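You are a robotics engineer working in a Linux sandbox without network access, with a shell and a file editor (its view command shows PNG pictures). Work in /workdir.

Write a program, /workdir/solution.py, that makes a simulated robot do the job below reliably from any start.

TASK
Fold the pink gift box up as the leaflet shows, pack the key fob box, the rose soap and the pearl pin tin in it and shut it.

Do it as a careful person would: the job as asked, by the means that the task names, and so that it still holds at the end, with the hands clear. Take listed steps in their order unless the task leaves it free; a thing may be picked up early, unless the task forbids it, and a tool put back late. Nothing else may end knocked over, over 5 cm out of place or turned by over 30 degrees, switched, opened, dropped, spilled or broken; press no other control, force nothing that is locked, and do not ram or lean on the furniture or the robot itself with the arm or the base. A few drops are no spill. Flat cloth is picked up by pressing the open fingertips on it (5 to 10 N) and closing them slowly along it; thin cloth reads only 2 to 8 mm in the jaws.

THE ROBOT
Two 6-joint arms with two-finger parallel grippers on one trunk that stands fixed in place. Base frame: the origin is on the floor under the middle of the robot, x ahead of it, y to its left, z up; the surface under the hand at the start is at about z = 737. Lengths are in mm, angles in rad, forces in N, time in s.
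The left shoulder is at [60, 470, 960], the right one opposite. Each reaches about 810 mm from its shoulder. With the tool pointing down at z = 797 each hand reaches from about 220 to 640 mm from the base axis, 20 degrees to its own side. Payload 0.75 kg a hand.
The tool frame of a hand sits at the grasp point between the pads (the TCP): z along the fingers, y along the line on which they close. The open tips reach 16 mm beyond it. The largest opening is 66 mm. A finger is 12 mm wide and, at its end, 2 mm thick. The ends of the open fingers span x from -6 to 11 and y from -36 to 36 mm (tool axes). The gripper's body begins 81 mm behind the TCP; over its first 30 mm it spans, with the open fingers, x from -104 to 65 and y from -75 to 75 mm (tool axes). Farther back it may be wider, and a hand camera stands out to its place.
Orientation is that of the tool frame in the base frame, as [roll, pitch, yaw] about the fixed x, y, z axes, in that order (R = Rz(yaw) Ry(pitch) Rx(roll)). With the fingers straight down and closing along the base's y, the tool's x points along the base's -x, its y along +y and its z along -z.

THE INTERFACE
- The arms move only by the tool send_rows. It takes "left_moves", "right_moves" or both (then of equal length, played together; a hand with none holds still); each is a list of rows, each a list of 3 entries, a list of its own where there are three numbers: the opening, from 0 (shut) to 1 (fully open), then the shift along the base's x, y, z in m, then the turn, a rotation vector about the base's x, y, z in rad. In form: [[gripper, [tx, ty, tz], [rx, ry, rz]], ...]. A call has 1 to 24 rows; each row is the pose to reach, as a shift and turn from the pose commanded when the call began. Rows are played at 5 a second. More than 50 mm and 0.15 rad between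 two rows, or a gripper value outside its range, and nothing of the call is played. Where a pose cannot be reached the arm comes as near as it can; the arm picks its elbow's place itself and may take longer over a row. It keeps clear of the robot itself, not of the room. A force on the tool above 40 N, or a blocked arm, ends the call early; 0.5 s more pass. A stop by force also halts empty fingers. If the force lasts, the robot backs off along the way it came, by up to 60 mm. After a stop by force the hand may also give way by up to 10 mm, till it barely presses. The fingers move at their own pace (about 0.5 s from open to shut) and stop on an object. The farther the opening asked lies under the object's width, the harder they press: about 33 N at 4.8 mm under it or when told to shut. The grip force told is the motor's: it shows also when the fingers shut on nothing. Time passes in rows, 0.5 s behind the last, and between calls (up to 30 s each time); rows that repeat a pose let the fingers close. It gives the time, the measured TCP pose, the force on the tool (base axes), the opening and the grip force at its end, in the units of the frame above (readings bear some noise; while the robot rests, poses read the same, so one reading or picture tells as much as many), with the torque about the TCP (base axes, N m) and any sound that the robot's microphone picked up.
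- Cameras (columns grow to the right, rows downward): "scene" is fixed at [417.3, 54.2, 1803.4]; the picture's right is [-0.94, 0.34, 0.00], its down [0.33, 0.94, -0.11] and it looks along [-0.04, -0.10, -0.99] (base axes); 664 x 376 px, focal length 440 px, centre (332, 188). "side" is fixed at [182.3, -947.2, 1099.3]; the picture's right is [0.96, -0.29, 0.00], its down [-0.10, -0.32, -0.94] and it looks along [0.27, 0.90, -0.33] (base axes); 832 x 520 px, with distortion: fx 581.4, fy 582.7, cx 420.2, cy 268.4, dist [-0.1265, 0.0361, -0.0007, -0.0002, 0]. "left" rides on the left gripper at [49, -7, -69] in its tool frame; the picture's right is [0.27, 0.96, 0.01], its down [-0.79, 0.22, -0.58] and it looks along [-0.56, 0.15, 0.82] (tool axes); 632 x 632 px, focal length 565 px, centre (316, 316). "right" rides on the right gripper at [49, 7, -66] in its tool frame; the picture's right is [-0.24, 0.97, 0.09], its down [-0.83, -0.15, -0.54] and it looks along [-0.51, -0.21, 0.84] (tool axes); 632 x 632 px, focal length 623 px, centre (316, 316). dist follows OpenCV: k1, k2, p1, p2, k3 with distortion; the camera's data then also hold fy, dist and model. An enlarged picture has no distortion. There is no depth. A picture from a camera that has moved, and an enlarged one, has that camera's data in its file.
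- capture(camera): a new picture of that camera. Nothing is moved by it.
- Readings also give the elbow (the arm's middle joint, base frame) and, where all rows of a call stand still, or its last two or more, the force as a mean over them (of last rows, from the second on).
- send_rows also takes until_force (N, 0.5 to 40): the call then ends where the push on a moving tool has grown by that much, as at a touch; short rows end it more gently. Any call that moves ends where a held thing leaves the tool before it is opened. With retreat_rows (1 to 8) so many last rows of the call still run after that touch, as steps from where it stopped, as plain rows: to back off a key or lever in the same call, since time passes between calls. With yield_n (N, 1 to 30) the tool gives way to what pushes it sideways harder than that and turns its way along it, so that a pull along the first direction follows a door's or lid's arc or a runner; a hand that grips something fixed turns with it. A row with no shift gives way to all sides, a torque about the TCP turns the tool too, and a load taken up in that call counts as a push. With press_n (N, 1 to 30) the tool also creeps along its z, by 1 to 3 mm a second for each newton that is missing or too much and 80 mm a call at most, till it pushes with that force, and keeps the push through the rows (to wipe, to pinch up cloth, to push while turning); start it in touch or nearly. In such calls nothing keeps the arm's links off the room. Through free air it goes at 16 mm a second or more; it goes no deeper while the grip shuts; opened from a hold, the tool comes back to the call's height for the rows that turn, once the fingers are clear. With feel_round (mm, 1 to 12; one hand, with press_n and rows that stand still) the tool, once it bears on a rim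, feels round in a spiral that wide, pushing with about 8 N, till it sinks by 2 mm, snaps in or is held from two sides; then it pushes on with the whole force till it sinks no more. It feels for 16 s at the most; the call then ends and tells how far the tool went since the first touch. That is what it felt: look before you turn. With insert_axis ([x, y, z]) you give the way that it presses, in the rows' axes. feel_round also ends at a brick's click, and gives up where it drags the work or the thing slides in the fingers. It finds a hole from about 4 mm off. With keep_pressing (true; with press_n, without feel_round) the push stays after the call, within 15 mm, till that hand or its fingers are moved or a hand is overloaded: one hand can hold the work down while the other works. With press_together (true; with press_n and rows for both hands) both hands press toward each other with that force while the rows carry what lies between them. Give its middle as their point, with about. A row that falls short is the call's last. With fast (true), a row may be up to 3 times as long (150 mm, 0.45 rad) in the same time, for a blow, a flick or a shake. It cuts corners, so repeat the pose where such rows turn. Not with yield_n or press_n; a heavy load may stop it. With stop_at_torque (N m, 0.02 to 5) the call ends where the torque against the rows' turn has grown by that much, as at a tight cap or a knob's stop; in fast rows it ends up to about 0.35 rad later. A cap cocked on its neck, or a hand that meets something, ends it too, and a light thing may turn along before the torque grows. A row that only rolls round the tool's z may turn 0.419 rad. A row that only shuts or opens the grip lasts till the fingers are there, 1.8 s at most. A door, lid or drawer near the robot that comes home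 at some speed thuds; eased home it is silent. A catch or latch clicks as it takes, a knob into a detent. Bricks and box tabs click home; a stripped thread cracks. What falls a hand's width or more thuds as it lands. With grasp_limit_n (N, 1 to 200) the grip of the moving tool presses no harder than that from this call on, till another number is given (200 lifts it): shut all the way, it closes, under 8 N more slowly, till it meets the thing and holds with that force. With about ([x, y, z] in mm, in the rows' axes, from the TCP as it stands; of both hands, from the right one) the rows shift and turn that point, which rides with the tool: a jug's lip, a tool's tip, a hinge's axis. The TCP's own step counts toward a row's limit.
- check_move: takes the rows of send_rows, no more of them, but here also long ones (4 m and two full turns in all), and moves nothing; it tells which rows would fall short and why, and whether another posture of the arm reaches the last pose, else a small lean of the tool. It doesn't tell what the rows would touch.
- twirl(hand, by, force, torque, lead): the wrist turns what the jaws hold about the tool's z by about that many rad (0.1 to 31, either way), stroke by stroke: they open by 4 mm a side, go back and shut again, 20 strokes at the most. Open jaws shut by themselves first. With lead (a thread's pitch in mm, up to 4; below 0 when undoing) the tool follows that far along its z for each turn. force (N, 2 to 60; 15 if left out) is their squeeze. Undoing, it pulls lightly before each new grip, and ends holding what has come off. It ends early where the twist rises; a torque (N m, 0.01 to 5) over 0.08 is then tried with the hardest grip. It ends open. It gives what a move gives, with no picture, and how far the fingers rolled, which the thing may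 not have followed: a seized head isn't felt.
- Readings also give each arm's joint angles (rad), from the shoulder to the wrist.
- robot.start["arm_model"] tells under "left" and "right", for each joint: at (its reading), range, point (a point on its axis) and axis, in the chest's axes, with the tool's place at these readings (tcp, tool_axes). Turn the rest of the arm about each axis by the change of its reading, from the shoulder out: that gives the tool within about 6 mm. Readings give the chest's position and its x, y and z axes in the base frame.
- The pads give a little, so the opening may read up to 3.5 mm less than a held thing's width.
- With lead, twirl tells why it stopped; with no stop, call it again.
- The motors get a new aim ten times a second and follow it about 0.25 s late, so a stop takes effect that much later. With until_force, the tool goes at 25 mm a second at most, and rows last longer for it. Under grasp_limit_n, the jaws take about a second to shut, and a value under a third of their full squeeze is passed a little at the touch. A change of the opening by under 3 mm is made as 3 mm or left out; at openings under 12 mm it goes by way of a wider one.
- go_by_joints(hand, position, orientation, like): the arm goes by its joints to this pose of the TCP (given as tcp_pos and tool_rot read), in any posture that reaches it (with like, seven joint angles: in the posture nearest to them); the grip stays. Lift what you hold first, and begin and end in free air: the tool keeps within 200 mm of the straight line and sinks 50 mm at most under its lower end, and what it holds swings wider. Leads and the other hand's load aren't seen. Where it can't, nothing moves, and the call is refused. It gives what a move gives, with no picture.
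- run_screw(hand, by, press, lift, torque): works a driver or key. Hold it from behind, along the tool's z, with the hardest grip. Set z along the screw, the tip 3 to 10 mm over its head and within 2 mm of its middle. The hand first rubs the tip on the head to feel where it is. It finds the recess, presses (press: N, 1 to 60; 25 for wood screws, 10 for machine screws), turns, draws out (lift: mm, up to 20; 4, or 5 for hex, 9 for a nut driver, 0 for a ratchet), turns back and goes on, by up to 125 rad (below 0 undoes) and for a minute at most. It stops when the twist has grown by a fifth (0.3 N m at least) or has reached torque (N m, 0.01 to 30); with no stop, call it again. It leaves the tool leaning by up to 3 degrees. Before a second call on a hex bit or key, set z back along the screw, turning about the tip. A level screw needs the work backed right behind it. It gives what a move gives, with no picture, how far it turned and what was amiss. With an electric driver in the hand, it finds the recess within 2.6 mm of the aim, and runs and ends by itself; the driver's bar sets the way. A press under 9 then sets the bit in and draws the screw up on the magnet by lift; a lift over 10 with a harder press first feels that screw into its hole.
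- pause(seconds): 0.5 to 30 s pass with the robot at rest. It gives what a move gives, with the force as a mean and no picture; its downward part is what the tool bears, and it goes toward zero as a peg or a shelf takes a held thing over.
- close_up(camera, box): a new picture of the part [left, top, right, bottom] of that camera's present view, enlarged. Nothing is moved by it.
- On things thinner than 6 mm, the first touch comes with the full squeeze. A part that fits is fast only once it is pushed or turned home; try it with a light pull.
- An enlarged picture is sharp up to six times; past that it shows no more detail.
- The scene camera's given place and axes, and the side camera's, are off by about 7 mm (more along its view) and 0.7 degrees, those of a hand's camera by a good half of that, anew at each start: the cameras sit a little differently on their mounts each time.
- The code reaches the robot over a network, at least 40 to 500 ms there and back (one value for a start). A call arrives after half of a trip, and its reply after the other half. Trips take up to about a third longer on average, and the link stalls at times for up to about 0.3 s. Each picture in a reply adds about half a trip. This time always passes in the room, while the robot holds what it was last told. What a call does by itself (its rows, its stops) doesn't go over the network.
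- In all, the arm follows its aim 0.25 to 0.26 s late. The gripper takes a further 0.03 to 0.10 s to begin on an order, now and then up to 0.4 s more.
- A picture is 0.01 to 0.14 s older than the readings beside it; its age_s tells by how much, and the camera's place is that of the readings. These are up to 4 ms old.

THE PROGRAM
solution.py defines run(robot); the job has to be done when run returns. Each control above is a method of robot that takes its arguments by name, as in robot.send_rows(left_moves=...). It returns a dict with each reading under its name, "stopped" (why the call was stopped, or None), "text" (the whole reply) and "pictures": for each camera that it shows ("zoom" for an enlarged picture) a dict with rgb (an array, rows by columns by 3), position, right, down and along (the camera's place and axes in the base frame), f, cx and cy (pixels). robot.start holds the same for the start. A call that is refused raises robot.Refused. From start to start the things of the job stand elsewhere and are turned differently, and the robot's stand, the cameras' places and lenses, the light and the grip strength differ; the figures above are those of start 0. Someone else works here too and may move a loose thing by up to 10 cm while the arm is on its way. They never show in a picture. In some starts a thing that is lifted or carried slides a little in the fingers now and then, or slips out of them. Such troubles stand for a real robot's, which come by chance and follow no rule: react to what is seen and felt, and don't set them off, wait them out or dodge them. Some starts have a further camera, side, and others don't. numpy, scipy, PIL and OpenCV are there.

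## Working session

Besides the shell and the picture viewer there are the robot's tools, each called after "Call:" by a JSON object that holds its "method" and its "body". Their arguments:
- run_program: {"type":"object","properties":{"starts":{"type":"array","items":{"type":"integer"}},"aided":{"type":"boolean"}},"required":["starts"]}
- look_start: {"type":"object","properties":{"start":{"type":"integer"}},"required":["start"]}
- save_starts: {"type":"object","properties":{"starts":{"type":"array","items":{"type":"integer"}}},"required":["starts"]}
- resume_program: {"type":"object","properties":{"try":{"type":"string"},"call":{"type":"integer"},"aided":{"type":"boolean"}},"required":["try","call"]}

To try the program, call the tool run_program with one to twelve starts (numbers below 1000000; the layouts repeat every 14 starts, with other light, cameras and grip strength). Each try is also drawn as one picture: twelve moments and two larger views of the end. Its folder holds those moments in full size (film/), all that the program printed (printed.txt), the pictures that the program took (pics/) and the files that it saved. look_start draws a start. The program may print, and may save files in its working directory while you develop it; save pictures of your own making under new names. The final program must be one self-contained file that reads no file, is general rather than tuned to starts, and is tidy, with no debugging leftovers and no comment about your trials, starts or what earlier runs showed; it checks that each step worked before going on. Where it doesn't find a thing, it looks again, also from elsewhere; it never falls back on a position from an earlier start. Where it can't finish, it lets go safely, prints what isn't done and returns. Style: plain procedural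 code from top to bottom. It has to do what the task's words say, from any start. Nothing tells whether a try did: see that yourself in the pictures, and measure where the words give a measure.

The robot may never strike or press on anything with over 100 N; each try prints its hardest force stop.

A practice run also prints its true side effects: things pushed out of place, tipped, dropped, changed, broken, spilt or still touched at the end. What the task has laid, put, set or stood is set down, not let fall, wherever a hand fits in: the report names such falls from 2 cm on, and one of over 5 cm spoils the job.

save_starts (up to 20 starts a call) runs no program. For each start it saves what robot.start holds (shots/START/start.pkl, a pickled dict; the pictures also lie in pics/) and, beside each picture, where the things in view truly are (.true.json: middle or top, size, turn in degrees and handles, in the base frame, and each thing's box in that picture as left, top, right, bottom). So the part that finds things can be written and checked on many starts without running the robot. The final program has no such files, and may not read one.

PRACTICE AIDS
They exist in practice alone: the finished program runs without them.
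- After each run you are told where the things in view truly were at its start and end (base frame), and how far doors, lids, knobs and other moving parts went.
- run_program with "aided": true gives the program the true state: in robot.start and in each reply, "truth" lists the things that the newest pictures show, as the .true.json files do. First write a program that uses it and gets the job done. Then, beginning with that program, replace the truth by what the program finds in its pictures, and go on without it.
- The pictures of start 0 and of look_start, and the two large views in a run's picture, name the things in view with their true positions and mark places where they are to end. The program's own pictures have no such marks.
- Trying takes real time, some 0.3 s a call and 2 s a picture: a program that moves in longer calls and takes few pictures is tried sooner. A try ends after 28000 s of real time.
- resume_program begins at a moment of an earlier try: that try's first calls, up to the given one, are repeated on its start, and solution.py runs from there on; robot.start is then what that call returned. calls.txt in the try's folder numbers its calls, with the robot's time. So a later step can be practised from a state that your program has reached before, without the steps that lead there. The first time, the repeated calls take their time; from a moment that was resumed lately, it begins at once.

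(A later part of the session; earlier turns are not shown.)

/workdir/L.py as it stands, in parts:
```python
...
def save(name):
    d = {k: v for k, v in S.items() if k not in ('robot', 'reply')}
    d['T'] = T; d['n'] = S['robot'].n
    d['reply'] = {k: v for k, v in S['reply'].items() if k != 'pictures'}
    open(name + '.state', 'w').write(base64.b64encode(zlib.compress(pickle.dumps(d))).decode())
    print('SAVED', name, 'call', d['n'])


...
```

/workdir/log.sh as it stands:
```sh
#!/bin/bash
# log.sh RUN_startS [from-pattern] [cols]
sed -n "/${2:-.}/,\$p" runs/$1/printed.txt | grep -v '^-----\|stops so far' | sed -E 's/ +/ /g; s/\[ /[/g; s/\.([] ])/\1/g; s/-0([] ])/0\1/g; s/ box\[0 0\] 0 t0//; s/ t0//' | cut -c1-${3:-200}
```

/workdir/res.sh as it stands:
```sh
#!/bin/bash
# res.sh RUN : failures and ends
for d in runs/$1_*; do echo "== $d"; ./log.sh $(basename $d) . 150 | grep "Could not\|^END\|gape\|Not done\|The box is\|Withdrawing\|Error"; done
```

```bash
cd /workdir && ls runs/088_start40 runs/088_start40/film && cat > ends.py <<'E'
import sys, glob
from PIL import Image, ImageDraw
run = sys.argv[1]
ds = sorted(glob.glob('runs/%s_*' % run))
ims = []
for d in ds:
    f = sorted(glob.glob(d + '/pics/*_left.png') + glob.glob(d + '/pics/*_right.png'))[-1]
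    im = Image.open(f).convert('RGB').resize((400, 400))
    ImageDraw.Draw(im).text((5, 5), d[5:], fill=(255, 255, 0))
    ims.append(im)
n = len(ims); c = min(n, 4); r = (n + c - 1) // c
S = Image.new('RGB', (400 * c, 400 * r))
for k, im in enumerate(ims): S.paste(im, (400 * (k % c), 400 * (k // c)))
S.save('v/a.png')
E
python3 ends.py 088
```

```text
runs/088_start40:
calls.txt
film
film.png
pics
printed.txt
solution.py

runs/088_start40/film:
00_0s.png
01_42s.png
02_79s.png
03_120s.png
04_172s.png
05_270s.png
06_384s.png
07_564s.png
08_660s.png
09_814s.png
10_952s.png
11_1115s.png
```

View /workdir/v/a.png

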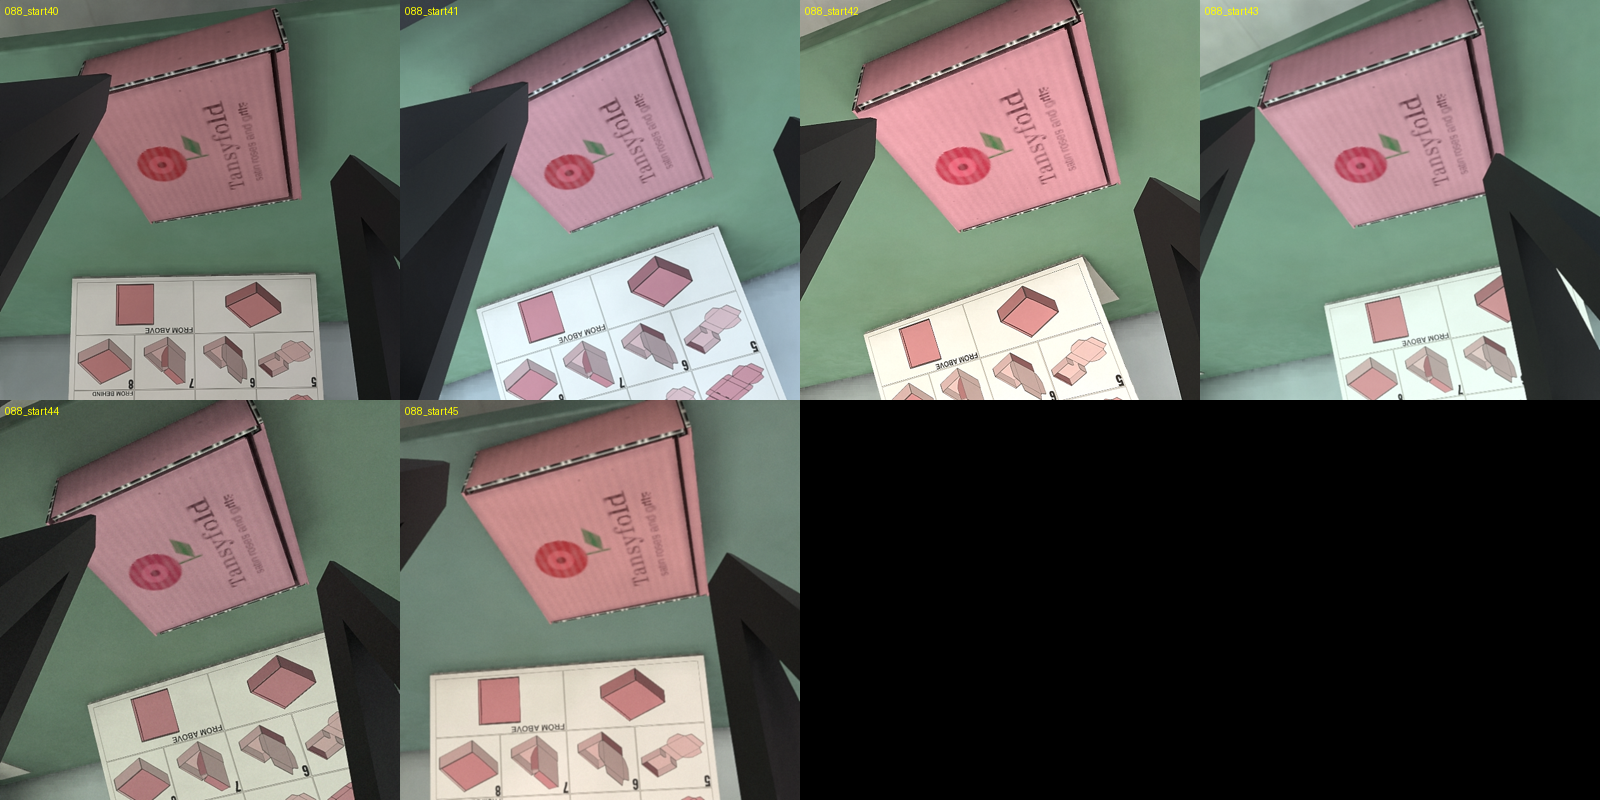

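```bash
cd /workdir && ls runs/088_start43/pics/*.png | tail -14 && cat lastpics.py && grep -n "short" runs/088_start41/calls.txt | head; tail -3 runs/088_start41/calls.txt | cut -c1-300
```

```text
runs/088_start43/pics/503_zoom.png
runs/088_start43/pics/505_zoom.png
runs/088_start43/pics/506_zoom.png
runs/088_start43/pics/508_left.png
runs/088_start43/pics/514_zoom.png
runs/088_start43/pics/520_zoom.png
runs/088_start43/pics/521_zoom.png
runs/088_start43/pics/522_zoom.png
runs/088_start43/pics/545_zoom.png
runs/088_start43/pics/558_zoom.png
runs/088_start43/pics/572_zoom.png
runs/088_start43/pics/581_zoom.png
runs/088_start43/pics/603_zoom.png
runs/088_start43/pics/615_left.png
import sys,glob,cv2,numpy as np
rows=[]
for r in sys.argv[1:]:
    r,_,sel=r.partition(':')
    fs=sorted(glob.glob('runs/%s/pics/*.png'%r))
    fs=[f for f in fs if int(f.split('/')[-1].split('_')[0]) in map(int,sel.split(','))] if sel else fs[-2:]+sorted(glob.glob('runs/%s/film/*'%r))[-1:]
    print(fs)
    ims=[cv2.imread(f) for f in fs]
    rows.append(np.hstack([cv2.resize(i,None,fx=330/i.shape[0],fy=330/i.shape[0],interpolation=cv2.INTER_AREA) for i in ims]))
w=max(r.shape[1] for r in rows)
cv2.imwrite('v/a.png',np.vstack([np.pad(r,((0,0),(0,w-r.shape[1]),(0,0))) for r in rows]))
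501 998.6 s capture
502 1004.2 s send_rows
503 1005.2 s send_rows
```

```bash
cd /workdir && cat src/c_see.py src/e_track.py; grep -n "^def " src/d_cal.py src/z_dev.py
```

```text
# ---------------------------------------------------------------- pictures

def view_of(reply, name):
    """A reply's picture with its camera; a hand's camera also in the tool's axes."""
    pic = reply['pictures'][name]
    axes = Rotation.from_matrix(np.column_stack([pic['right'], pic['down'], pic['along']])).as_matrix()
    rgb = cv2.GaussianBlur(np.asarray(pic['rgb'], np.float32), (0, 0), 0.9)
    return dict(camera=name.replace('zoom', 'scene'), rgb=rgb, place=np.array(pic['position'], float), axes=axes, f=pic['f'],
                centre=np.array([pic['cx'], pic['cy']]) - 0.5, hidden=np.zeros(rgb.shape[:2], np.float32))


def shifted(view, change):
    """The view from a camera moved by change[:3] (mm) and turned by change[3:] (degrees)."""
    return dict(view, place=view['place'] + change[:3], axes=rot(np.radians(change[3:])) @ view['axes'])


def scene_view(points=None):
    """A picture by the scene camera, enlarged on these points if there are any."""
    if points is None:
        view = view_of(S['robot'].capture(camera='scene'), 'scene')
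    else:
        whole = shifted(S['whole'], S['scene'])
        size = np.array(whole['rgb'].shape[1::-1])
        uv = project(whole, np.asarray(points))
        half = np.minimum(size * np.max((np.ptp(uv, axis=0) + 16) / size) / 2, size / 2)
        middle = np.clip((uv.min(0) + uv.max(0)) / 2, half, size - half)
        box = np.r_[middle - half, middle + half].round().astype(int).tolist()
        view = view_of(S['robot'].close_up(camera='scene', box=box), 'zoom')
    return shifted(view, S['scene'])


def hand_view(h):
    """A picture by a hand's camera, placed where the calibration says."""
    view = view_of(S['robot'].capture(camera=h), h)
    p, R = read_pose(h)
    place, axes = S['mount'].setdefault(h, (R.T @ (view['place'] - p), R.T @ view['axes']))
    q = ik(h, p, R)
    p, R = fk(h, q + S['offset'][h])
    return dict(view, place=p + R @ place, axes=R @ axes, joints=q, hidden=S['fingers'].get(h, view['hidden']))


def project(view, points):
    d = (points - view['place']) @ view['axes']
    return d[..., :2] / np.maximum(d[..., 2:], 1) * view['f'] + view['centre']


def sample(image, uv, outside=0):
    uv = np.clip(uv, -9e3, 9e3).astype(np.float32)
    return cv2.remap(image, uv[..., 0], uv[..., 1], cv2.INTER_LINEAR, borderValue=outside)


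def from_above(view, corner, shape, step, z):
    """The picture laid on the level z: rows run along the base's x, columns along its y."""
    x, y = np.meshgrid(corner[0] + step * np.arange(shape[0]), corner[1] + step * np.arange(shape[1]), indexing='ij')
    return sample(view['rgb'], project(view, np.dstack([x, y, np.full(x.shape, z)])))


def pinkness(rgb):
    return (rgb[..., 0] - rgb[..., 1]) / (rgb[..., 0] + rgb[..., 1] + 20)


def table_colour(picture):
    other = np.maximum(picture[..., 0], picture[..., 2])
    green = (picture[..., 1] - other) / (picture[..., 1] + other + 60)
    return np.median(picture[green >= np.percentile(green, 92)], axis=0)


def disc(size):
    return cv2.getStructuringElement(cv2.MORPH_ELLIPSE, (int(size) | 1,) * 2)


def find_edges(view, points, along, outward, reach):
    """Where the card's pink ends near each point: (found, pixel, pixel normal)."""
    uv = project(view, points)
    n = (project(view, points + along) - uv)[:, ::-1] * [1, -1]
    n /= np.linalg.norm(n, axis=1, keepdims=True) + 1e-9
    n *= np.sign(np.sum(n * (project(view, points + outward) - uv), 1, keepdims=True))
    steps = np.arange(-reach - 5, reach + 6)
    rays = uv[:, None] + steps[None, :, None] * n[:, None]
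    rgb, seen = sample(view['rgb'], rays), sample(view['hidden'], rays, 1) < 0.01
    red = rgb[..., 0]
    fall = -np.gradient(red, axis=1) * 2
    edge = np.zeros_like(seen)
    edge[:, 3:-3] = seen[:, :-6] & seen[:, 6:] & (pinkness(rgb)[:, :-6] > 0.03) & (red[:, 6:] < 0.85 * red[:, :-6])
    score = fall * edge * (1 - 0.5 * np.abs(steps) / steps[-1])
    i, j = np.arange(len(uv)), np.clip(score.argmax(1), 1, len(steps) - 2)
    a, b, c = fall[i, j - 1], fall[i, j], fall[i, j + 1]
    fine = np.clip(0.5 * (a - c) / np.minimum(a - 2 * b + c, -1e-3), -1, 1)
    return score[i, j] > 10, uv + n * (steps[j] + fine)[:, None], n


# ---------------------------------------------------------------- following the box as it is folded

def strip(half, start, end, end_half=None):
    return [(-half, start), (half, start), (end_half or half, end), (-(end_half or half), end)]


def list_panels():
    """Each panel of the blank: the panel it hangs on, the way out from its crease, that crease's distance, its outline."""
    panels = {'base': (None, Y, 0, strip(86.5, -81.6, 81.7)),
              'front': ('base', -Y, 81.6, strip(88, -81.6, -134.5)),
              'top': ('front', -Y, 134.5, strip(83.7, -134.5, -141.2)),
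              'inner': ('top', -Y, 141.2, strip(83.7, -141.2, -193.5, 80.7)),
              'back': ('base', Y, 81.7, strip(86.5, 81.7, 134.6)),
              'lid': ('back', Y, 134.6, strip(82.1, 134.6, 287.2)),
              'flap': ('lid', Y, 287.2, strip(77.5, 287.2, 333.5, 66))}
    ear = np.array([(90, 78.3), (137.5, 78.3), (137.5, 119), (127.5, 138.3), (90, 138.3)])
    wing = np.array([p for p in OUTLINE if p[0] > 82 and 140 < p[1] < 285])
    for sx in (1, -1):
        panels['side', sx] = ('base', sx * X, 86.5, np.array(strip(79.5, 86.5, 139.5))[:, ::-1] * [sx, 1])
        panels['wing', sx] = ('lid', sx * X, 82.1, wing * [sx, 1])
        for sy in (1, -1):
            panels['ear', sx, sy] = (('side', sx), sy * Y, 78.3, ear * [sx, sy])
    return {name: (parent, out, far, np.c_[outline, np.zeros(len(outline))]) for name, (parent, out, far, outline) in panels.items()}


def cut_edges(name):
    """Those edges of a panel that are no creases: the numbers of their two corners, and their outward normal."""
    corners = PANELS[name][3]
    creases = [p[1:3] for other, p in PANELS.items() if p[0] and name in (other, p[0])]
    edges = []
    for i in range(len(corners)):
        pair = [i, (i + 1) % len(corners)]
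        if all(np.abs(corners[pair] @ out - far).max() > 1.5 for out, far in creases):
            normal = unit(cross(corners[pair[1]] - corners[i], Z))
            edges.append((pair, normal * np.sign(normal @ (corners[i] - corners.mean(0)))))
    return edges


PANELS = list_panels()
CUTS = {name: cut_edges(name) for name in PANELS}


def folded(pose, angles):
    """For each panel its axes, and the corners of its two faces."""
    frames, shapes = {None: (turn(Z, pose[3]), pose[:3] + CARD / 2 * Z)}, {}
    for name, (parent, out, far, corners) in PANELS.items():
        R, p = frames[parent]
        bent = R @ turn(cross(out, Z), angles.get(name, 0))
        frames[name] = bent, p + (R - bent) @ out * far
        middle = corners @ bent.T + frames[name][1]
        shapes[name] = bent, np.array([middle + bent[:, 2], middle - bent[:, 2]])
    return shapes


def box_corners():
    return np.concatenate([faces[0] for _, faces in folded(S['pose'], S['angle']).values()])


def fine_pixels(view, points):
    return np.round(16 * np.clip(project(view, points), -4e3, 4e3)).astype(np.int32)


def draw_box(view, pose, angles):
    """The box as a camera would see it: 1 on the card's faces, 2 on its cut edges."""
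    image = np.zeros(view['rgb'].shape[:2], np.uint8)
    for name, (R, faces) in sorted(folded(pose, angles).items(), key=lambda item: item[1][1][..., 2].mean()):
        uv, toward = fine_pixels(view, faces), unit(view['place'] - faces[0, 0]) @ R
        cv2.fillConvexPoly(image, cv2.convexHull(uv.reshape(-1, 2)), 1, shift=4)
        for (i, j), normal in CUTS[name]:
            if normal @ toward > 0.55:
                cv2.fillConvexPoly(image, uv[[0, 0, 1, 1], [i, j, j, i]], 2, shift=4)
    return image


def card_cues(view):
    """How much each pixel looks like card (1) or table (-1), and how much like a cut edge."""
    scale = view['f'] / np.linalg.norm(view['place'] - S['pose'][:3])
    pink, grey = pinkness(view['rgb']), view['rgb'].min(2)
    low, high = np.percentile(pink, (10, 94))
    card = np.clip((2 * pink - low - high) / (high - low) * 1.3, -1, 1).astype(np.float32)
    neither = (np.abs(card) < 0.7) | (view['rgb'].max(2) < 0.47 * S['table'][view['camera']][1])
    known = 1 - cv2.morphologyEx(np.uint8(neither), cv2.MORPH_OPEN, disc(11 * scale + 4))
    ridge = cv2.morphologyEx(grey, cv2.MORPH_CLOSE, disc(4 * scale + 4)) - cv2.morphologyEx(grey, cv2.MORPH_OPEN, disc(4 * scale + 4))
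    ridge = cv2.GaussianBlur(np.minimum(ridge / np.median(grey[card > 0.7]) / 0.4, 1), (0, 0), 0.8 * scale)
    return card * known, (ridge - 0.2) * cv2.erode(known, disc(5 * scale)), scale


def climb(score, start, moves, spans):
    """Search along each of the moves in turn, ever more finely, for the values with the best score."""
    best = np.array(start, float)
    for span, count in spans:
        for move in moves:
            best = max((best + t * move for t in np.linspace(-span, span, count)), key=score)
    return best


def settle(differences, start, doubt, blurs):
    """The values near start that make pictures of differences the smallest, as they are blurred less and less."""
    def misses(v, blur):
        shrink = min(0.5, 1 / blur)
        small = [cv2.resize(image, None, fx=shrink, fy=shrink, interpolation=cv2.INTER_AREA) for image in differences(v)]
        return np.r_[np.ravel([cv2.GaussianBlur(image, (0, 0), blur * shrink) for image in small]) / shrink, 5 * (v - start) / doubt]
    best = np.array(start, float)
    for blur in blurs:
        for _ in range(3):
            steps = np.diag(doubt) * min(0.5, 0.1 * blur)
            slopes = np.array([misses(best + step, blur) - misses(best - step, blur) for step in steps]) / 2
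            change = np.linalg.solve(slopes @ slopes.T, slopes @ misses(best, blur)) @ steps
            best = min((best - t * change for t in (0, 0.5, 1, 2, 3)), key=lambda v: np.sum(misses(v, blur)**2))
    return best


def fit_box(view, panels):
    """Fit the box's pose and these panels' angles to a picture. Tells how much of the model then lies off the card."""
    card, ridge, scale = card_cues(view)
    if S['clicks']:  # gifts may now hide the tray's floor
        for cue in (card, ridge):
            cv2.fillConvexPoly(cue, fine_pixels(view, at(*np.transpose(strip(68, -68, 68)), TALL)), 0, shift=4)
    start = np.r_[np.delete(S['pose'], 2), [S['angle'][name] for name in panels]]

    def drawn(v):
        return draw_box(view, np.insert(v[:3], 2, S['pose'][2]), {**S['angle'], **dict(zip(panels, v[3:]))})

    def differences(v):
        image = drawn(v)
        return [((image > 0) * np.float32(2) - 1) * np.abs(card) - card, (ridge != 0) * ((image == 2) - np.maximum(ridge, 0))]

    def score(v):
        image = drawn(v)
        below = sum(max(0, -a) for name, a in zip(panels, v[3:]) if PANELS[name][0] == 'base')
        return (card[image > 0].sum() + 1.5 * ridge[image == 2].sum()) / scale**2 - 1.2 * np.abs(v - start)[3:].sum() - 50 * below
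    doubt = np.r_[8, 8, 4, np.full(len(panels), 10)]
    best = settle(differences, start, doubt, scale * np.array([12, 5]))
    best = climb(score, best, np.eye(len(start))[3:], ((50, 27), (12, 11)))
    best = settle(differences, best, doubt, scale * np.array([4, 3, 2, 1.5]))
    S['pose'] = np.insert(best[:3], 2, S['pose'][2])
    S['angle'].update(zip(panels, best[3:]))
    return np.mean(card[drawn(best) > 0] < -0.5)


def look(*panels):
    """Find with the scene camera where the box now is, and how far these panels are folded."""
    for margin in (30, 160, 30):
        corners = box_corners()
        view = scene_view(np.concatenate([corners + margin * d for d in (X, -X, Y, -Y)]))
        if margin > 100:
            card = card_cues(view)[0]
            S['pose'] = climb(lambda pose: card[draw_box(view, pose, S['angle']) > 0].sum(), S['pose'],
                              np.diag([1, 1, 0, 0.4])[[0, 1, 3]], ((120, 21), (60, 21), (30, 21), (10, 11)))
        elif fit_box(view, panels) < 0.03:
            return
    raise RuntimeError('the box does not look as it should')

src/d_cal.py:14:def at(x, y, z=0.0, pose=None):
src/d_cal.py:20:def way(x, y, z=0.0):
src/d_cal.py:25:def in_box(point):
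src/d_cal.py:30:def in_tray(point):
src/d_cal.py:34:def near_side():
src/d_cal.py:39:def roles():
src/d_cal.py:44:def station(x, y):
src/d_cal.py:49:def blank_edges(pose):
src/d_cal.py:61:def fit_camera(view, pose, reaches, doubt):
src/d_cal.py:76:def find_blank(table):
src/d_cal.py:103:def calibration_poses(h):
src/d_cal.py:126:def finger_corners(h, views):
src/d_cal.py:146:def calibrate(pose, scene):
src/z_dev.py:28:def true_pose():
src/z_dev.py:35:def local(p):
src/z_dev.py:39:def tr(tag='', *hands):
src/z_dev.py:52:def save(name):
src/z_dev.py:60:def restore(robot):
src/z_dev.py:69:def dev_begin(robot):
src/z_dev.py:78:def mark_truth():
src/z_dev.py:85:def side(p=None, r=130):
src/z_dev.py:91:def top(p=None, r=130):
src/z_dev.py:96:def load(path):
src/z_dev.py:101:def qs(h, p, R):
src/z_dev.py:105:def G(h):
src/z_dev.py:109:def prologue(robot):
src/z_dev.py:120:def peek(h, p, r=20):
src/z_dev.py:127:def gift_note(g, before=None):
src/z_dev.py:139:def look(*panels):
src/z_dev.py:152:def failure(e):
```

```bash
cd /workdir && python3 lastpics.py 088_start43:522,545,558 088_start43:572,581,603
```

```text
['runs/088_start43/pics/522_zoom.png', 'runs/088_start43/pics/545_zoom.png', 'runs/088_start43/pics/558_zoom.png']
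['runs/088_start43/pics/572_zoom.png', 'runs/088_start43/pics/581_zoom.png', 'runs/088_start43/pics/603_zoom.png']
```

View /workdir/v/a.png

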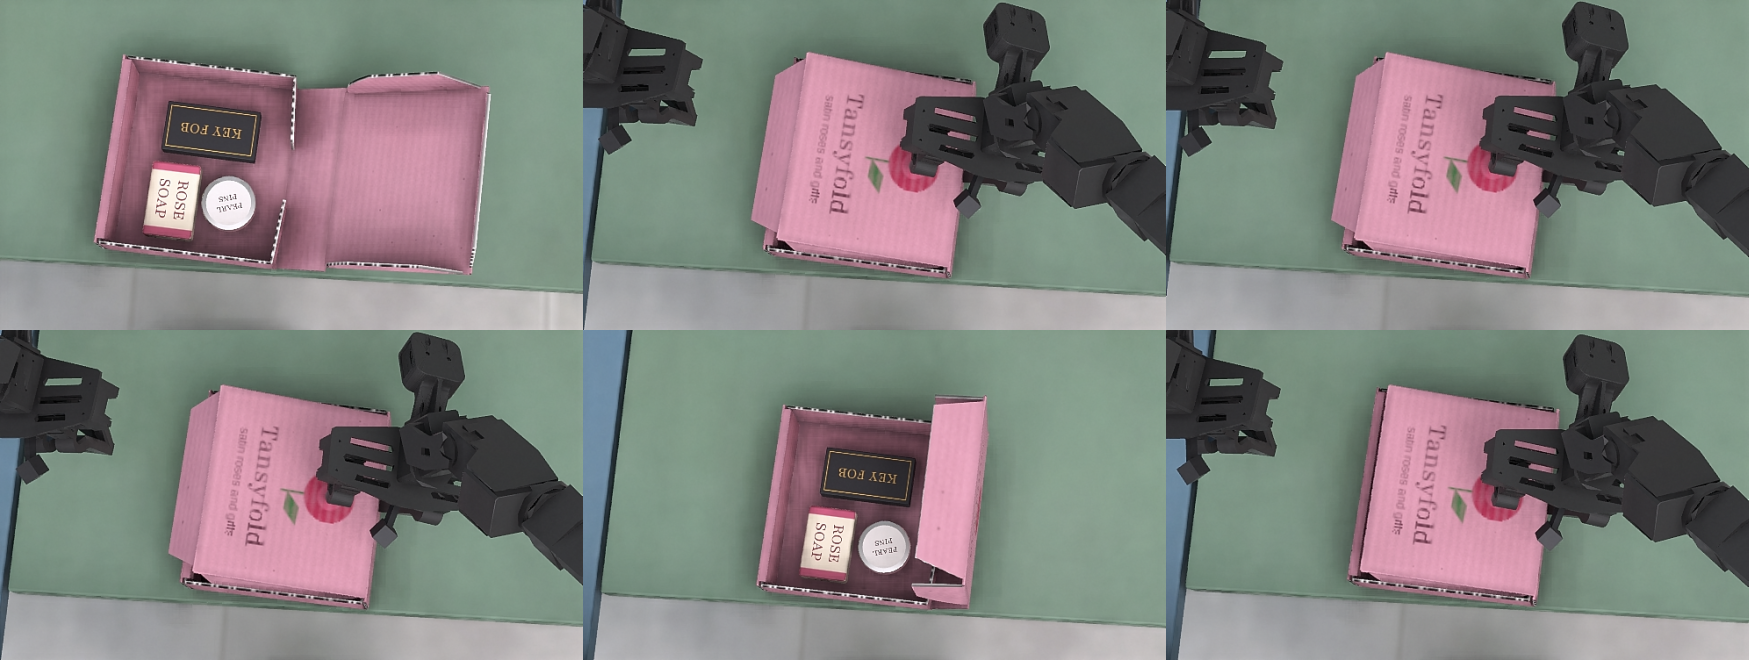

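```bash
cd /workdir && sed -n 1,50p src/z_dev.py; sed -n 125,157p src/z_dev.py; cat exp/f1m.py; ./res.sh 087
```

```text
# ---------------------------------------------------------------- DEV helpers
import time, pickle, base64, zlib, re
np.set_printoptions(suppress=True, precision=1, linewidth=170)
T = {}
SPENT = {}
SHORT = {'left side': 'Ls', 'right side': 'Rs', 'left front ear': 'Lfe', 'right front ear': 'Rfe', 'left back ear': 'Lbe', 'right back ear': 'Rbe',
         'front wall': 'fw', 'wall top': 'top', 'inner wall': 'in', 'back wall': 'bw', 'lid': 'lid', 'left lid wing': 'Lw', 'right lid wing': 'Rw', 'lid flap': 'flap'}


class Spy:
    def __init__(self, robot, n=0):
        self.r = robot; self.n = n; self.start = robot.start; self.Refused = robot.Refused; self.eat(robot.start)
    def eat(self, r):
        if r.get('truth') is not None:
            T['fresh'] = set()
            for x in r['truth']:
                k = x['name'].replace('pink gift box ', ''); T[k] = x; T['fresh'].add(k)
        for l in r.get('text', '').split('\n'):
            if l and not re.match(r'(time|left_|right_|chest|left joints|right joints|stops so far)', l) and 'pictures' in r and not r['pictures']: print('   [%d] %s' % (self.n, l[:200]))
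    def __getattr__(self, k):
        def f(**kw):
            self.n += 1
            t = time.time(); r = getattr(self.r, k)(**kw); self.eat(r); SPENT[k] = SPENT.get(k, 0) + time.time() - t
            return r
        return f


def true_pose():
    b = T['pink gift box']
    t0, e0 = S['t0'], S['e0']
    sp = turn(Z, e0[3] - t0[3])
    return np.r_[(e0[:3] + sp @ (np.array(b['centre']) - t0[:3]))[:2], e0[2], b['yaw'] + e0[3] - t0[3]]


def local(p):
    return (p - S['pose'][:3]) @ turn(Z, S['pose'][3])


def tr(tag='', *hands):
    s = ''
    if 'pink gift box' in T:
        told = T.setdefault('told', {})
        news = [k for k in SHORT if k in T and abs(T[k]['now'] - told.get(k, 0)) >= 2]
        s = ' '.join('%s=%.0f' % (SHORT[k], T[k]['now']) for k in news); told.update({k: T[k]['now'] for k in news})
        if 't0' in S:
            p = true_pose(); s += ' box%s %.0f t%s' % (local(p[:3])[:2].round(0), (p[3] - S['pose'][3] + 180) % 360 - 180, T['pink gift box']['tilt'])
    for h in hands:
        s += ' | %s %s e%s F%s' % (h[0], local(tip_now(h)), local(tip_now(h)) - local(aim(h)[0]), (np.array(S['reply'][h + '_contact_force']) @ turn(Z, S['pose'][3])).round(0))
    print('[%d]' % S['robot'].n, tag, s)



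def gift_note(g, before=None):
    if g is None:
        print('   gift none'); return
    s = '   %s score %.2f at %s fit %s' % (g['name'], g['score'], g['place'][:2].round(), g['fit'][1:3].round())
    if before is not None: s += ' moved %s %.0f' % ((g['place'] - before['place'])[:2], (g['yaw'] - before['yaw'] + 90) % 180 - 90)
    print(s)


KEYS = {'right side': ('side', 1), 'left side': ('side', -1), 'right front ear': ('ear', 1, -1), 'left front ear': ('ear', -1, -1), 'right back ear': ('ear', 1, 1), 'left back ear': ('ear', -1, 1), 'front wall': 'front', 'wall top': 'top', 'inner wall': 'inner', 'back wall': 'back', 'lid': 'lid', 'lid flap': 'flap', 'right lid wing': ('wing', 1), 'left lid wing': ('wing', -1)}
plain_look = look


def look(*panels):
    before = S['pose']
    try:
        plain_look(*panels)
    finally:
        s = '[%d] LOOK %s moved %s' % (S['robot'].n, np.delete(S['pose'], 2).round(), np.delete(S['pose'] - before, 2).round())
        if 't0' in S:
            e = S['pose'] - true_pose(); e[3] = (e[3] + 180) % 360 - 180; s += ' err %s' % np.delete(e, 2).round()
        for k, v in KEYS.items():
            if v in panels: s += ' %s %.0f' % (SHORT[k], S['angle'][v]) + ('(%s%.0f)' % ('' if k in T['fresh'] else '~', T[k]['now']) if k in T else '')
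        print(re.sub(r'\.(?=[ \]])', '', s))


def failure(e):
    import traceback
    tr('FAILED', *HANDS); print([(f.name, f.lineno) for f in traceback.extract_tb(e.__traceback__)][1:]); S['fails'] = S.get('fails', 0) + 1
    if 'pose' in S:
        top(r=250)
        if 'sidecam' in S: side(r=200)

FAULT = {}
plain_move = move
def move(h, *points, **k):
    if S.get('carrier') == h and len(points) > 3 and S['clicks'] and in_tray(points[-1][0]):
        FAULT['n'] = FAULT.get('n', 0) + 1
        if FAULT['n'] % 2:
            cut = int(len(points) * FAULT['rng'].uniform(0.6, 0.97))
            plain_move(h, *points[:cut], **k); tr('INJECTED SLIP', h)
            push(h, to(grip=1), to(), to(), to(), to(grip=0), rest=6)
            points = points[cut:]
    plain_move(h, *points, **k)
plain_begin = dev_begin
def dev_begin(robot):
    FAULT['rng'] = np.random.default_rng(int(abs(robot.start['left_tcp_pos'][0]) * 10))
    plain_begin(robot)


def run(robot):
    if 'STATE' in globals(): restore(robot)
    else: dev_begin(robot); S['done'] = []
    for name, step in zip('cal slid lifted sides ears front lid fob soap tin shut'.split(), STEPS):
        if name not in S['done']:
            try:
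                if not attempt(*step): break
            except Exception:
                import traceback; print(traceback.format_exc()); break
            S['done'].append(name); save(name)
            if name == globals().get('LAST'): break
    print('END', S['done'][-1:], 'fails', S.get('fails', 0), {k: round(v) for k, v in SPENT.items()}, round(time.process_time())); print(' ' * 3000, '.')
== runs/087_start25
Could not lock the front wall: the tabs do not click
Could not pack the pearl pin tin: the pearl pin tin is not to be found
Could not pack the pearl pin tin: the pearl pin tin is not to be found
Could not pack the pearl pin tin: the pearl pin tin is not to be found
Could not pack the pearl pin tin: the pearl pin tin is not to be found
END ['soap'] fails 5 {'send_rows': 1174, 'capture': 29, 'close_up': 53} 60
== runs/087_start27
Could not pack the rose soap: the rose soap is not to be found
Could not pack the rose soap: the rose soap is not to be found
Could not pack the rose soap: the rose soap is not to be found
Could not pack the rose soap: the rose soap is not to be found
END ['fob'] fails 4 {'send_rows': 966, 'capture': 30, 'close_up': 46} 61
== runs/087_start28
Could not pack the pearl pin tin: the pearl pin tin is not to be found
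Could not pack the pearl pin tin: the pearl pin tin is not to be found
Could not pack the pearl pin tin: the pearl pin tin is not to be found
Could not pack the pearl pin tin: the pearl pin tin is not to be found
END ['soap'] fails 4 {'send_rows': 1017, 'capture': 38, 'close_up': 58} 57
== runs/087_start37
Could not lift the sides: the flap does not come up
Could not pack the key fob box: a pose is out of reach
Could not pack the pearl pin tin: the pearl pin tin is not in the box
Could not pack the pearl pin tin: the pearl pin tin is not in the box
Could not pack the pearl pin tin: the pearl pin tin is not in the box
Could not pack the pearl pin tin: the pearl pin tin is not in the box
END ['soap'] fails 6 {'send_rows': 1399, 'capture': 156, 'close_up': 81} 632
```

```bash
cd /workdir && ./log.sh 087_start37 . 170 | grep -B14 -A12 "Could not lift" | cut -c1-150; echo; ./log.sh 087_start25 . 170 | grep -B34 "Could not lock" | grep -v "press" | cut -c1-170; echo; for d in runs/08[2-7]_*; do ./log.sh $(basename $d) . 170 | grep "\] lifted\|\] pinched\|\] rolled" | cut -c1-75 | tr '\n' '#'; echo; done | grep lifted | head -24
```

```text
[138] LOOK [400 19 -1] moved [0 0 0] err [1 -1 -1]
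[143] LOOK [369 21 -3] moved [4 1 -3] err [1 1 0]
[154] rocked 42 49.6/13 Ls=62 Rs=44 box[-4 0] 2 | l [101.6 50.6 23 ] e[5.2 5.6 3.3] F[4 2 19]
 [155] stopped in row 4 (left hand): the held thing left the tool; the commanded pose is now the measured one
[161] rocked 0 46.4/14 Rs=20 box[-4 0] 1 | l [110 45.2 6 ] e[-0.7 0.2 2.8] F[4 -3 17]
[166] rocked 0 46.1/12 Rs=22 box[-6 1] 2 | l [106.7 46.3 6.6] e[4.1 1.3 3.3] F[7 -6 15]
[171] rocked 0 46.4/13 box[-7 1] 3 | l [104.3 47.9 6.5] e[5 2.9 3.3] F[7 -4 16]
[176] rocked 0 46.4/12 box[-9 1] 3 | l [101.8 49 6.2] e[4.9 4 3 ] F[6 -4 14]
[181] rocked 0 46.4/13 box[-11 1] 4 | l [99.9 48.9 6.2] e[5.6 3.9 3 ] F[4 -1 14]
[187] rocked 0 46.4/11 box[-11 0] 4 | l [99.6 48 6.4] e[7.2 3 3.2] F[7 -4 14]
[192] rocked 0 46.7/13 box[-12 0] 5 | l [98.1 48.3 6.4] e[5.9 3.3 3.2] F[7 -3 14]
[197] rocked 0 46.7/12 box[-15 -1] 6 | l [94.6 48.1 6.3] e[4.1 3.1 3.1] F[5 -3 14]
[198] FAILED box[-15 -1] 6 | l [105.3 45.7 18.2] e[1.1 0.7 6.1] F[-7 6 3] | r [-7.1 -115.3 3.7] e[-4 2.2 -0.6] F[-2 0 11]
[('lift_sides', 1020), ('raise_flap', 909)]
Could not lift the sides: the flap does not come up
[210] LOOK [355 19 2] moved [-14 -3 5] err [0 0 -1] Rs 10(~20) Ls 64(~62)
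[215] LOOK [355 19 2] moved [0 0 0] err [0 0 -1]
[220] LOOK [359 21 3] moved [-6 1 3] err [1 -1 -1]
[231] rocked 42 44.5/13 Rs=67 box[-2 1] 1 | l [102.2 48.4 21.8] e[6.7 3.4 4.1] F[1 2 23]
 [232] stopped in row 4 (left hand): the held thing left the tool; the commanded pose is now the measured one
[236] pinch 3.8/3 Rs=84 box[-5 2] 2 | l [84.1 52.3 6.1] e[9.4 7.3 2.2] F[-1 4 4]
[243] LOOK [359 22 3] moved [0 1 0] err [0 -1 -1] Rs 62(~62) Ls 64(~62)
SAVED lifted call 243
[244] LOOK [360 23 3] moved [1 1 0] err [1 0 -1] Rs 61(~62) Ls 63(~62) Rfe 2(~0) Lfe 0(~0) Rbe 1(~0) Lbe 1(~0)
[249] LOOK [360 22 3] moved [0 0 0] err [1 0 -1]
[254] LOOK [360 23 3] moved [-10 3 3] err [1 0 -1]
[268] pressed 151 Rs=157 Rfe=-55 Rbe=-55 box[-1 0] 1 | l [45.9 23.6 23.7] e[3.1 -1.4 4.6] F[9 -2 24]

[328] lifted fw=32 top=16 in=51 bw=5 box[-6 6] -3 t5 | l [-8.6 -120.6 56.6] e[-8.6 -14 -0.1] F[2 -11 1]
[331] LOOK [373 -12 177] moved [6 -6 -3] err [0 0 0] fw 14(~11) in 46(~53)
 [336] stopped in row 4 (left hand): the held thing left the tool; the commanded pose is now the measured one
[345] rolled 21.1/4[-8.3 -7.1 -8.4] Ls=88 Rs=88 Lfe=89 Rfe=89 fw=80 top=1 in=33 bw=0 box[3 -1] 1 | l [-16.6 -78.4 22.1] e[-1.6 -2.4 -0.4] F[-1 -10 2]
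[347] pinched 4.5/31 fw=90 top=-21 box[3 0] 1 | l [-18.5 -80.2 25 ] e[-3.5 -1.8 5 ] F[1 -4 12]
[351] LOOK [374 -15 177] moved [1 -3 1] err [2 -1 0]
 [386] right hand out of reach, approached as far as the arm can: row 1 (row 1: the arm would meet the robot's body; short by 4.0 mm and 0.0 rad)
[389] click 0 12.2/2 Ls=86 fw=85 top=-6 in=29 box[10 1] -6 | r [68 -78.8 51.8] e[-1 -1.3 4.8] F[-5 -2 22]
[393] FAILED fw=90 top=-12 in=24 bw=3 lid=-2 box[-1 6] 2 t2 | l [-18.7 -76.2 25.5] e[-3.6 4.9 5.5] F[0 1 13] | r [48.8 598.2 327.1] e[-7 -10 10.4] F[-5 2 2]
[('lock_front', 1144), ('click_tabs', 1131), ('require', 20)]
Could not lock the front wall: the tabs do not click

[338] lifted fw=49 top=13 in=41 box[-5 3] -1 t1 | l [-3.3 -115.7 52.7] e[-3#[353] rolled 20.6/2[9 -6.7 -17.2] Ls=90 Lfe=90 Rfe=90 fw=90 top=26 in=133 |#[355] pinched 8.0/33 top=58 in=121 | l [-12 -78.1 20.4] e[3 0.2 0.4] F[-3 5#
[272] lifted fw=46 top=14 in=43 bw=2 box[-12 7] -4 t2 | l [-8.8 -112.8 56.4#[288] rolled 19.1/4[-8.7 14.8 -0.9] Ls=89 Lfe=90 Rfe=90 fw=90 top=28 in=131#[290] pinched 8.1/32 top=56 in=123 box[3 0] 1 | l [-12.8 -78.2 23.9] e[2.2 #
[270] lifted fw=48 top=13 in=42 bw=2 box[-8 5] -2 t2 | l [-8.7 -114.2 56.7]#[285] rolled 20.8/1[-7.1 10.5 -2.8] Ls=90 Lfe=90 Rfe=90 fw=90 top=26 in=133#[287] pinched 8.0/29 top=58 in=122 box[0 0] 1 | l [-14 -78.4 21.7] e[1 -0.1#
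[325] lifted fw=42 top=19 in=41 bw=3 box[-5 6] -1 t3 | l [-4.6 -116 55.9] e#[342] rolled 19.1/2[2.7 -0.7 -12.6] Lfe=90 Rfe=90 fw=90 top=31 in=129 bw=0 #[344] pinched 8.2/33 top=55 in=124 box[0 0] -1 | l [-16.6 -77.7 23.3] e[-1.#
[304] lifted fw=46 top=13 in=44 box[-9 4] -3 t2 | l [-8.5 -116.2 54.6] e[-8#[319] rolled 20.2/1[-4.5 11.5 -4.1] Ls=90 Rs=89 Lfe=90 Rfe=90 fw=90 top=31 #[321] pinched 8.0/33 top=58 in=121 box[-4 2] -1 | l [-16.7 -76.5 20.5] e[-1#
[297] lifted fw=52 top=13 in=37 box[3 1] 1 t1 | r [3 -113.6 56.3] e[3 -7 -0#[313] rolled 20.2/2[0.2 -0.8 -12.3] Rs=90 Lfe=90 Rfe=90 fw=90 top=27 in=132#[315] pinched 7.9/33 top=58 in=122 box[2 1] 1 | r [18.4 -77.1 23.4] e[3.4 1#
[355] lifted fw=42 top=14 in=44 bw=3 box[-6 2] 0 t3 | l [-6.1 -118.1 56.2] #[371] rolled 20.7/3[6.5 -3.1 -9.2] Ls=90 Rs=90 Lfe=90 Rfe=90 fw=90 top=25 i#[373] pinched 8.2/33 top=57 in=122 box[0 -1] 0 | l [-11.4 -78.4 20.7] e[3.6#
[262] lifted fw=47 top=13 in=41 bw=2 box[-8 2] -2 t2 | l [-4.3 -115.7 56.6]#[277] rolled 19.3/4[5 -2.9 -10.2] Ls=90 Lfe=90 Rfe=90 fw=90 top=28 in=132 b#[279] pinched 8.7/27 top=54 in=124 | l [-10.7 -77.9 21 ] e[4.3 0.5 1 ] F[4 #
[275] lifted fw=46 top=14 in=42 bw=2 box[-6 3] -2 t2 | l [-5.1 -116.4 55.5]#[292] rolled 18.7/3[4.3 -2.4 -13.2] Ls=90 Lfe=90 Rfe=90 fw=90 top=25 in=132#[294] pinched 10.9/21 top=48 in=126 box[-1 0] 0 | l [-16.9 -76.8 26.9] e[-1#
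[292] lifted fw=48 top=15 in=40 bw=2 box[-6 2] -2 t2 | l [-4 -115.7 56.1] e#[307] rolled 20.2/1[4.4 -0.8 -7.4] Ls=89 Rs=89 Lfe=90 Rfe=90 fw=90 top=28 i#[309] pinched 8.0/29 top=58 in=122 box[-1 -1] 0 | l [-11.8 -78.6 21.6] e[3.#
[266] lifted fw=48 top=13 in=42 box[-3 2] -1 t2 | l [-4.6 -115.6 55.5] e[-4#[283] rolled 20.3/2[3 1.1 -13.1] Lfe=90 Rfe=90 fw=90 top=24 in=132 box[2 0]#[285] pinched 13.0/16 top=41 in=128 | l [-15 -75.5 26.1] e[0 2.9 6.1] F[0 0#[315] rolled 20.0/1[3.5 1.6 -8.2] top=30 box[1 1] 1 | l [-13.1 -72.7 26 ] e#[317] pinched 8.1/25 Rs=90 top=56 in=123 box[-2 2] 0 | l [-17.6 -76.3 24.4]#
[255] lifted fw=51 top=12 in=40 box[-14 5] -4 t1 | l [-5.6 -111.9 56.8] e[-#[270] rolled 20.5/2[-10.9 15.2 1.5] Ls=89 Lfe=90 Rfe=90 fw=90 top=26 in=132#[272] pinched 8.2/29 top=56 in=123 box[1 0] 0 | l [-14.5 -78.9 21.6] e[0.5 #
[328] lifted fw=32 top=16 in=51 bw=5 box[-6 6] -3 t5 | l [-8.6 -120.6 56.6]#[345] rolled 21.1/4[-8.3 -7.1 -8.4] Ls=88 Rs=88 Lfe=89 Rfe=89 fw=80 top=1 i#[347] pinched 4.5/31 fw=90 top=-21 box[3 0] 1 | l [-18.5 -80.2 25 ] e[-3.5 #[432] rolled 18.9/3[6.4 2.7 -16.8] Ls=90 Rs=90 top=19 in=136 bw=0 lid=0 box#[434] pinched 10.2/31 top=45 in=128 box[-13 -2] -3 | l [-20.8 -78.3 31.3] e#
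[277] lifted fw=52 top=13 in=38 box[-5 1] -2 t1 | l [-3.7 -114.2 54.9] e[-3#[292] rolled 19.2/6[0.7 1.7 -6.2] Ls=90 Lfe=90 Rfe=90 fw=90 top=27 in=132 b#[294] pinched 8.0/33 top=57 in=123 box[-1 -1] -1 | l [-11.9 -78.2 21.9] e[3#
[301] lifted Ls=90 fw=47 top=16 in=39 box[-4 3] -1 t2 | l [-3.8 -115.7 55.4#[319] rolled 18.5/2[2.9 -3.3 -16.4] Lfe=90 Rfe=90 fw=90 top=29 in=131 box[1#[321] pinched 8.0/33 top=56 in=123 box[0 0] -1 | l [-11.9 -78.2 23.3] e[3.1#
[368] lifted fw=52 top=14 in=38 box[10 5] 4 t1 | r [5.7 -110.5 55.3] e[5.7 #[383] rolled 20.2/2[-6.8 -10.9 -2.3] Rs=89 Lfe=90 Rfe=90 fw=90 top=28 in=13#[385] pinched 8.0/27 top=58 in=122 box[-1 0] 1 | r [12.6 -77.8 21.4] e[-2.4#
```

```bash
cd /workdir && ./log.sh 087_start37 . 220 | grep -B8 -A8 "Could not pack the key" | cut -c1-220; for d in runs/08[2-7]_*; do ./log.sh $(basename $d) . 170 | grep -A2 "\] lifted" | grep -o "fw [0-9]*(.*" | tr '\n' '#'; done; echo; ls runs/088_start41/pics/*.png | tail -28 | xargs -n1 basename | tr '\n' ' '
```

```text
[501] down 0.0/0 box[-2 -1] 0 | l [32.2 2.9 71.1] e[-0.8 0.9 -2.9] F[6 -8 -2]
[506] LOOK [352 19 0] moved [0 0 0] err [2 1 0]
 no key fob box score 0.00
 key fob box score 0.86 at [504 81] fit [-3 -2]
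 carry key fob box left [504 81] [385 21] tilt 0 strain 0.98
 [512] left hand out of reach, approached as far as the arm can: row 1 (row 1: the arm is stretched; short by 10.0 mm and 0.035 rad)
[512] FAILED box[-2 -1] 0 | l [218.9 149.7 139.6] e[0 0 0] F[-3 1 1] | r [-60.2 -632.8 315.5] e[7.1 5.9 1.3] F[5 -2 2]
[('pack', 1629), ('carry', 1496), ('pick', 1460), ('hover', 797), ('swing', 277), ('drive', 215)]
Could not pack the key fob box: a pose is out of reach
[523] LOOK [352 19 0] moved [0 0 0] err [2 1 0]
 key fob box score 0.87 at [504 81] fit [-3 -2]
 carry key fob box left [504 81] [385 21] tilt 0 strain 0.98
 key fob box score 0.59 at [507 87] fit [-1 -2] moved [3 6.9] 1
[532] held 40.3/12 box[-2 -1] 0 | l [157 66 8.9] e[1.9 -1.2 4.9] F[4 -4 0]
[535] LOOK [352 19 0] moved [0 0 0] err [2 1 0]
[537] down 40.6/12 box[-2 -2] 1 | l [33.6 1.3 9.6] e[0.6 -0.7 3.6] F[-5 7 11]
[544] LOOK [352 19 0] moved [0 0 0] err [2 2 -1]
fw 22(~21) in 50(~53)#fw 20(~20) in 51(~53)#fw 20(~21) in 50(~52)#fw 17(~17) in 50(~47)#fw 19(~19) in 50(~52)#fw 24(~23) in 48(~50)#fw 20(~17) in 48(~52)#fw 22(~20) in 47(~52)#fw 21(~20) in 51(~52)#fw 24(~20) in 45(~51)#fw 21(~20) in 51(~52)#fw 22(~23) in 51(~51)#fw 14(~11) in 46(~53)#fw 24(~23) in 48(~51)#fw 22(~20) in 50(~50)#fw 23(~23) in 48(~50)#
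401_zoom.png 416_zoom.png 431_zoom.png 441_zoom.png 448_zoom.png 451_zoom.png 452_zoom.png 461_zoom.png 462_zoom.png 466_left.png 472_zoom.png 479_zoom.png 480_zoom.png 481_zoom.png 482_zoom.png 484_left.png 491_zoom.png 497_zoom.png 498_zoom.png 499_zoom.png 500_zoom.png 503_left.png 509_zoom.png 517_zoom.png 518_zoom.png 519_zoom.png 541_zoom.png 554_left.png 
```

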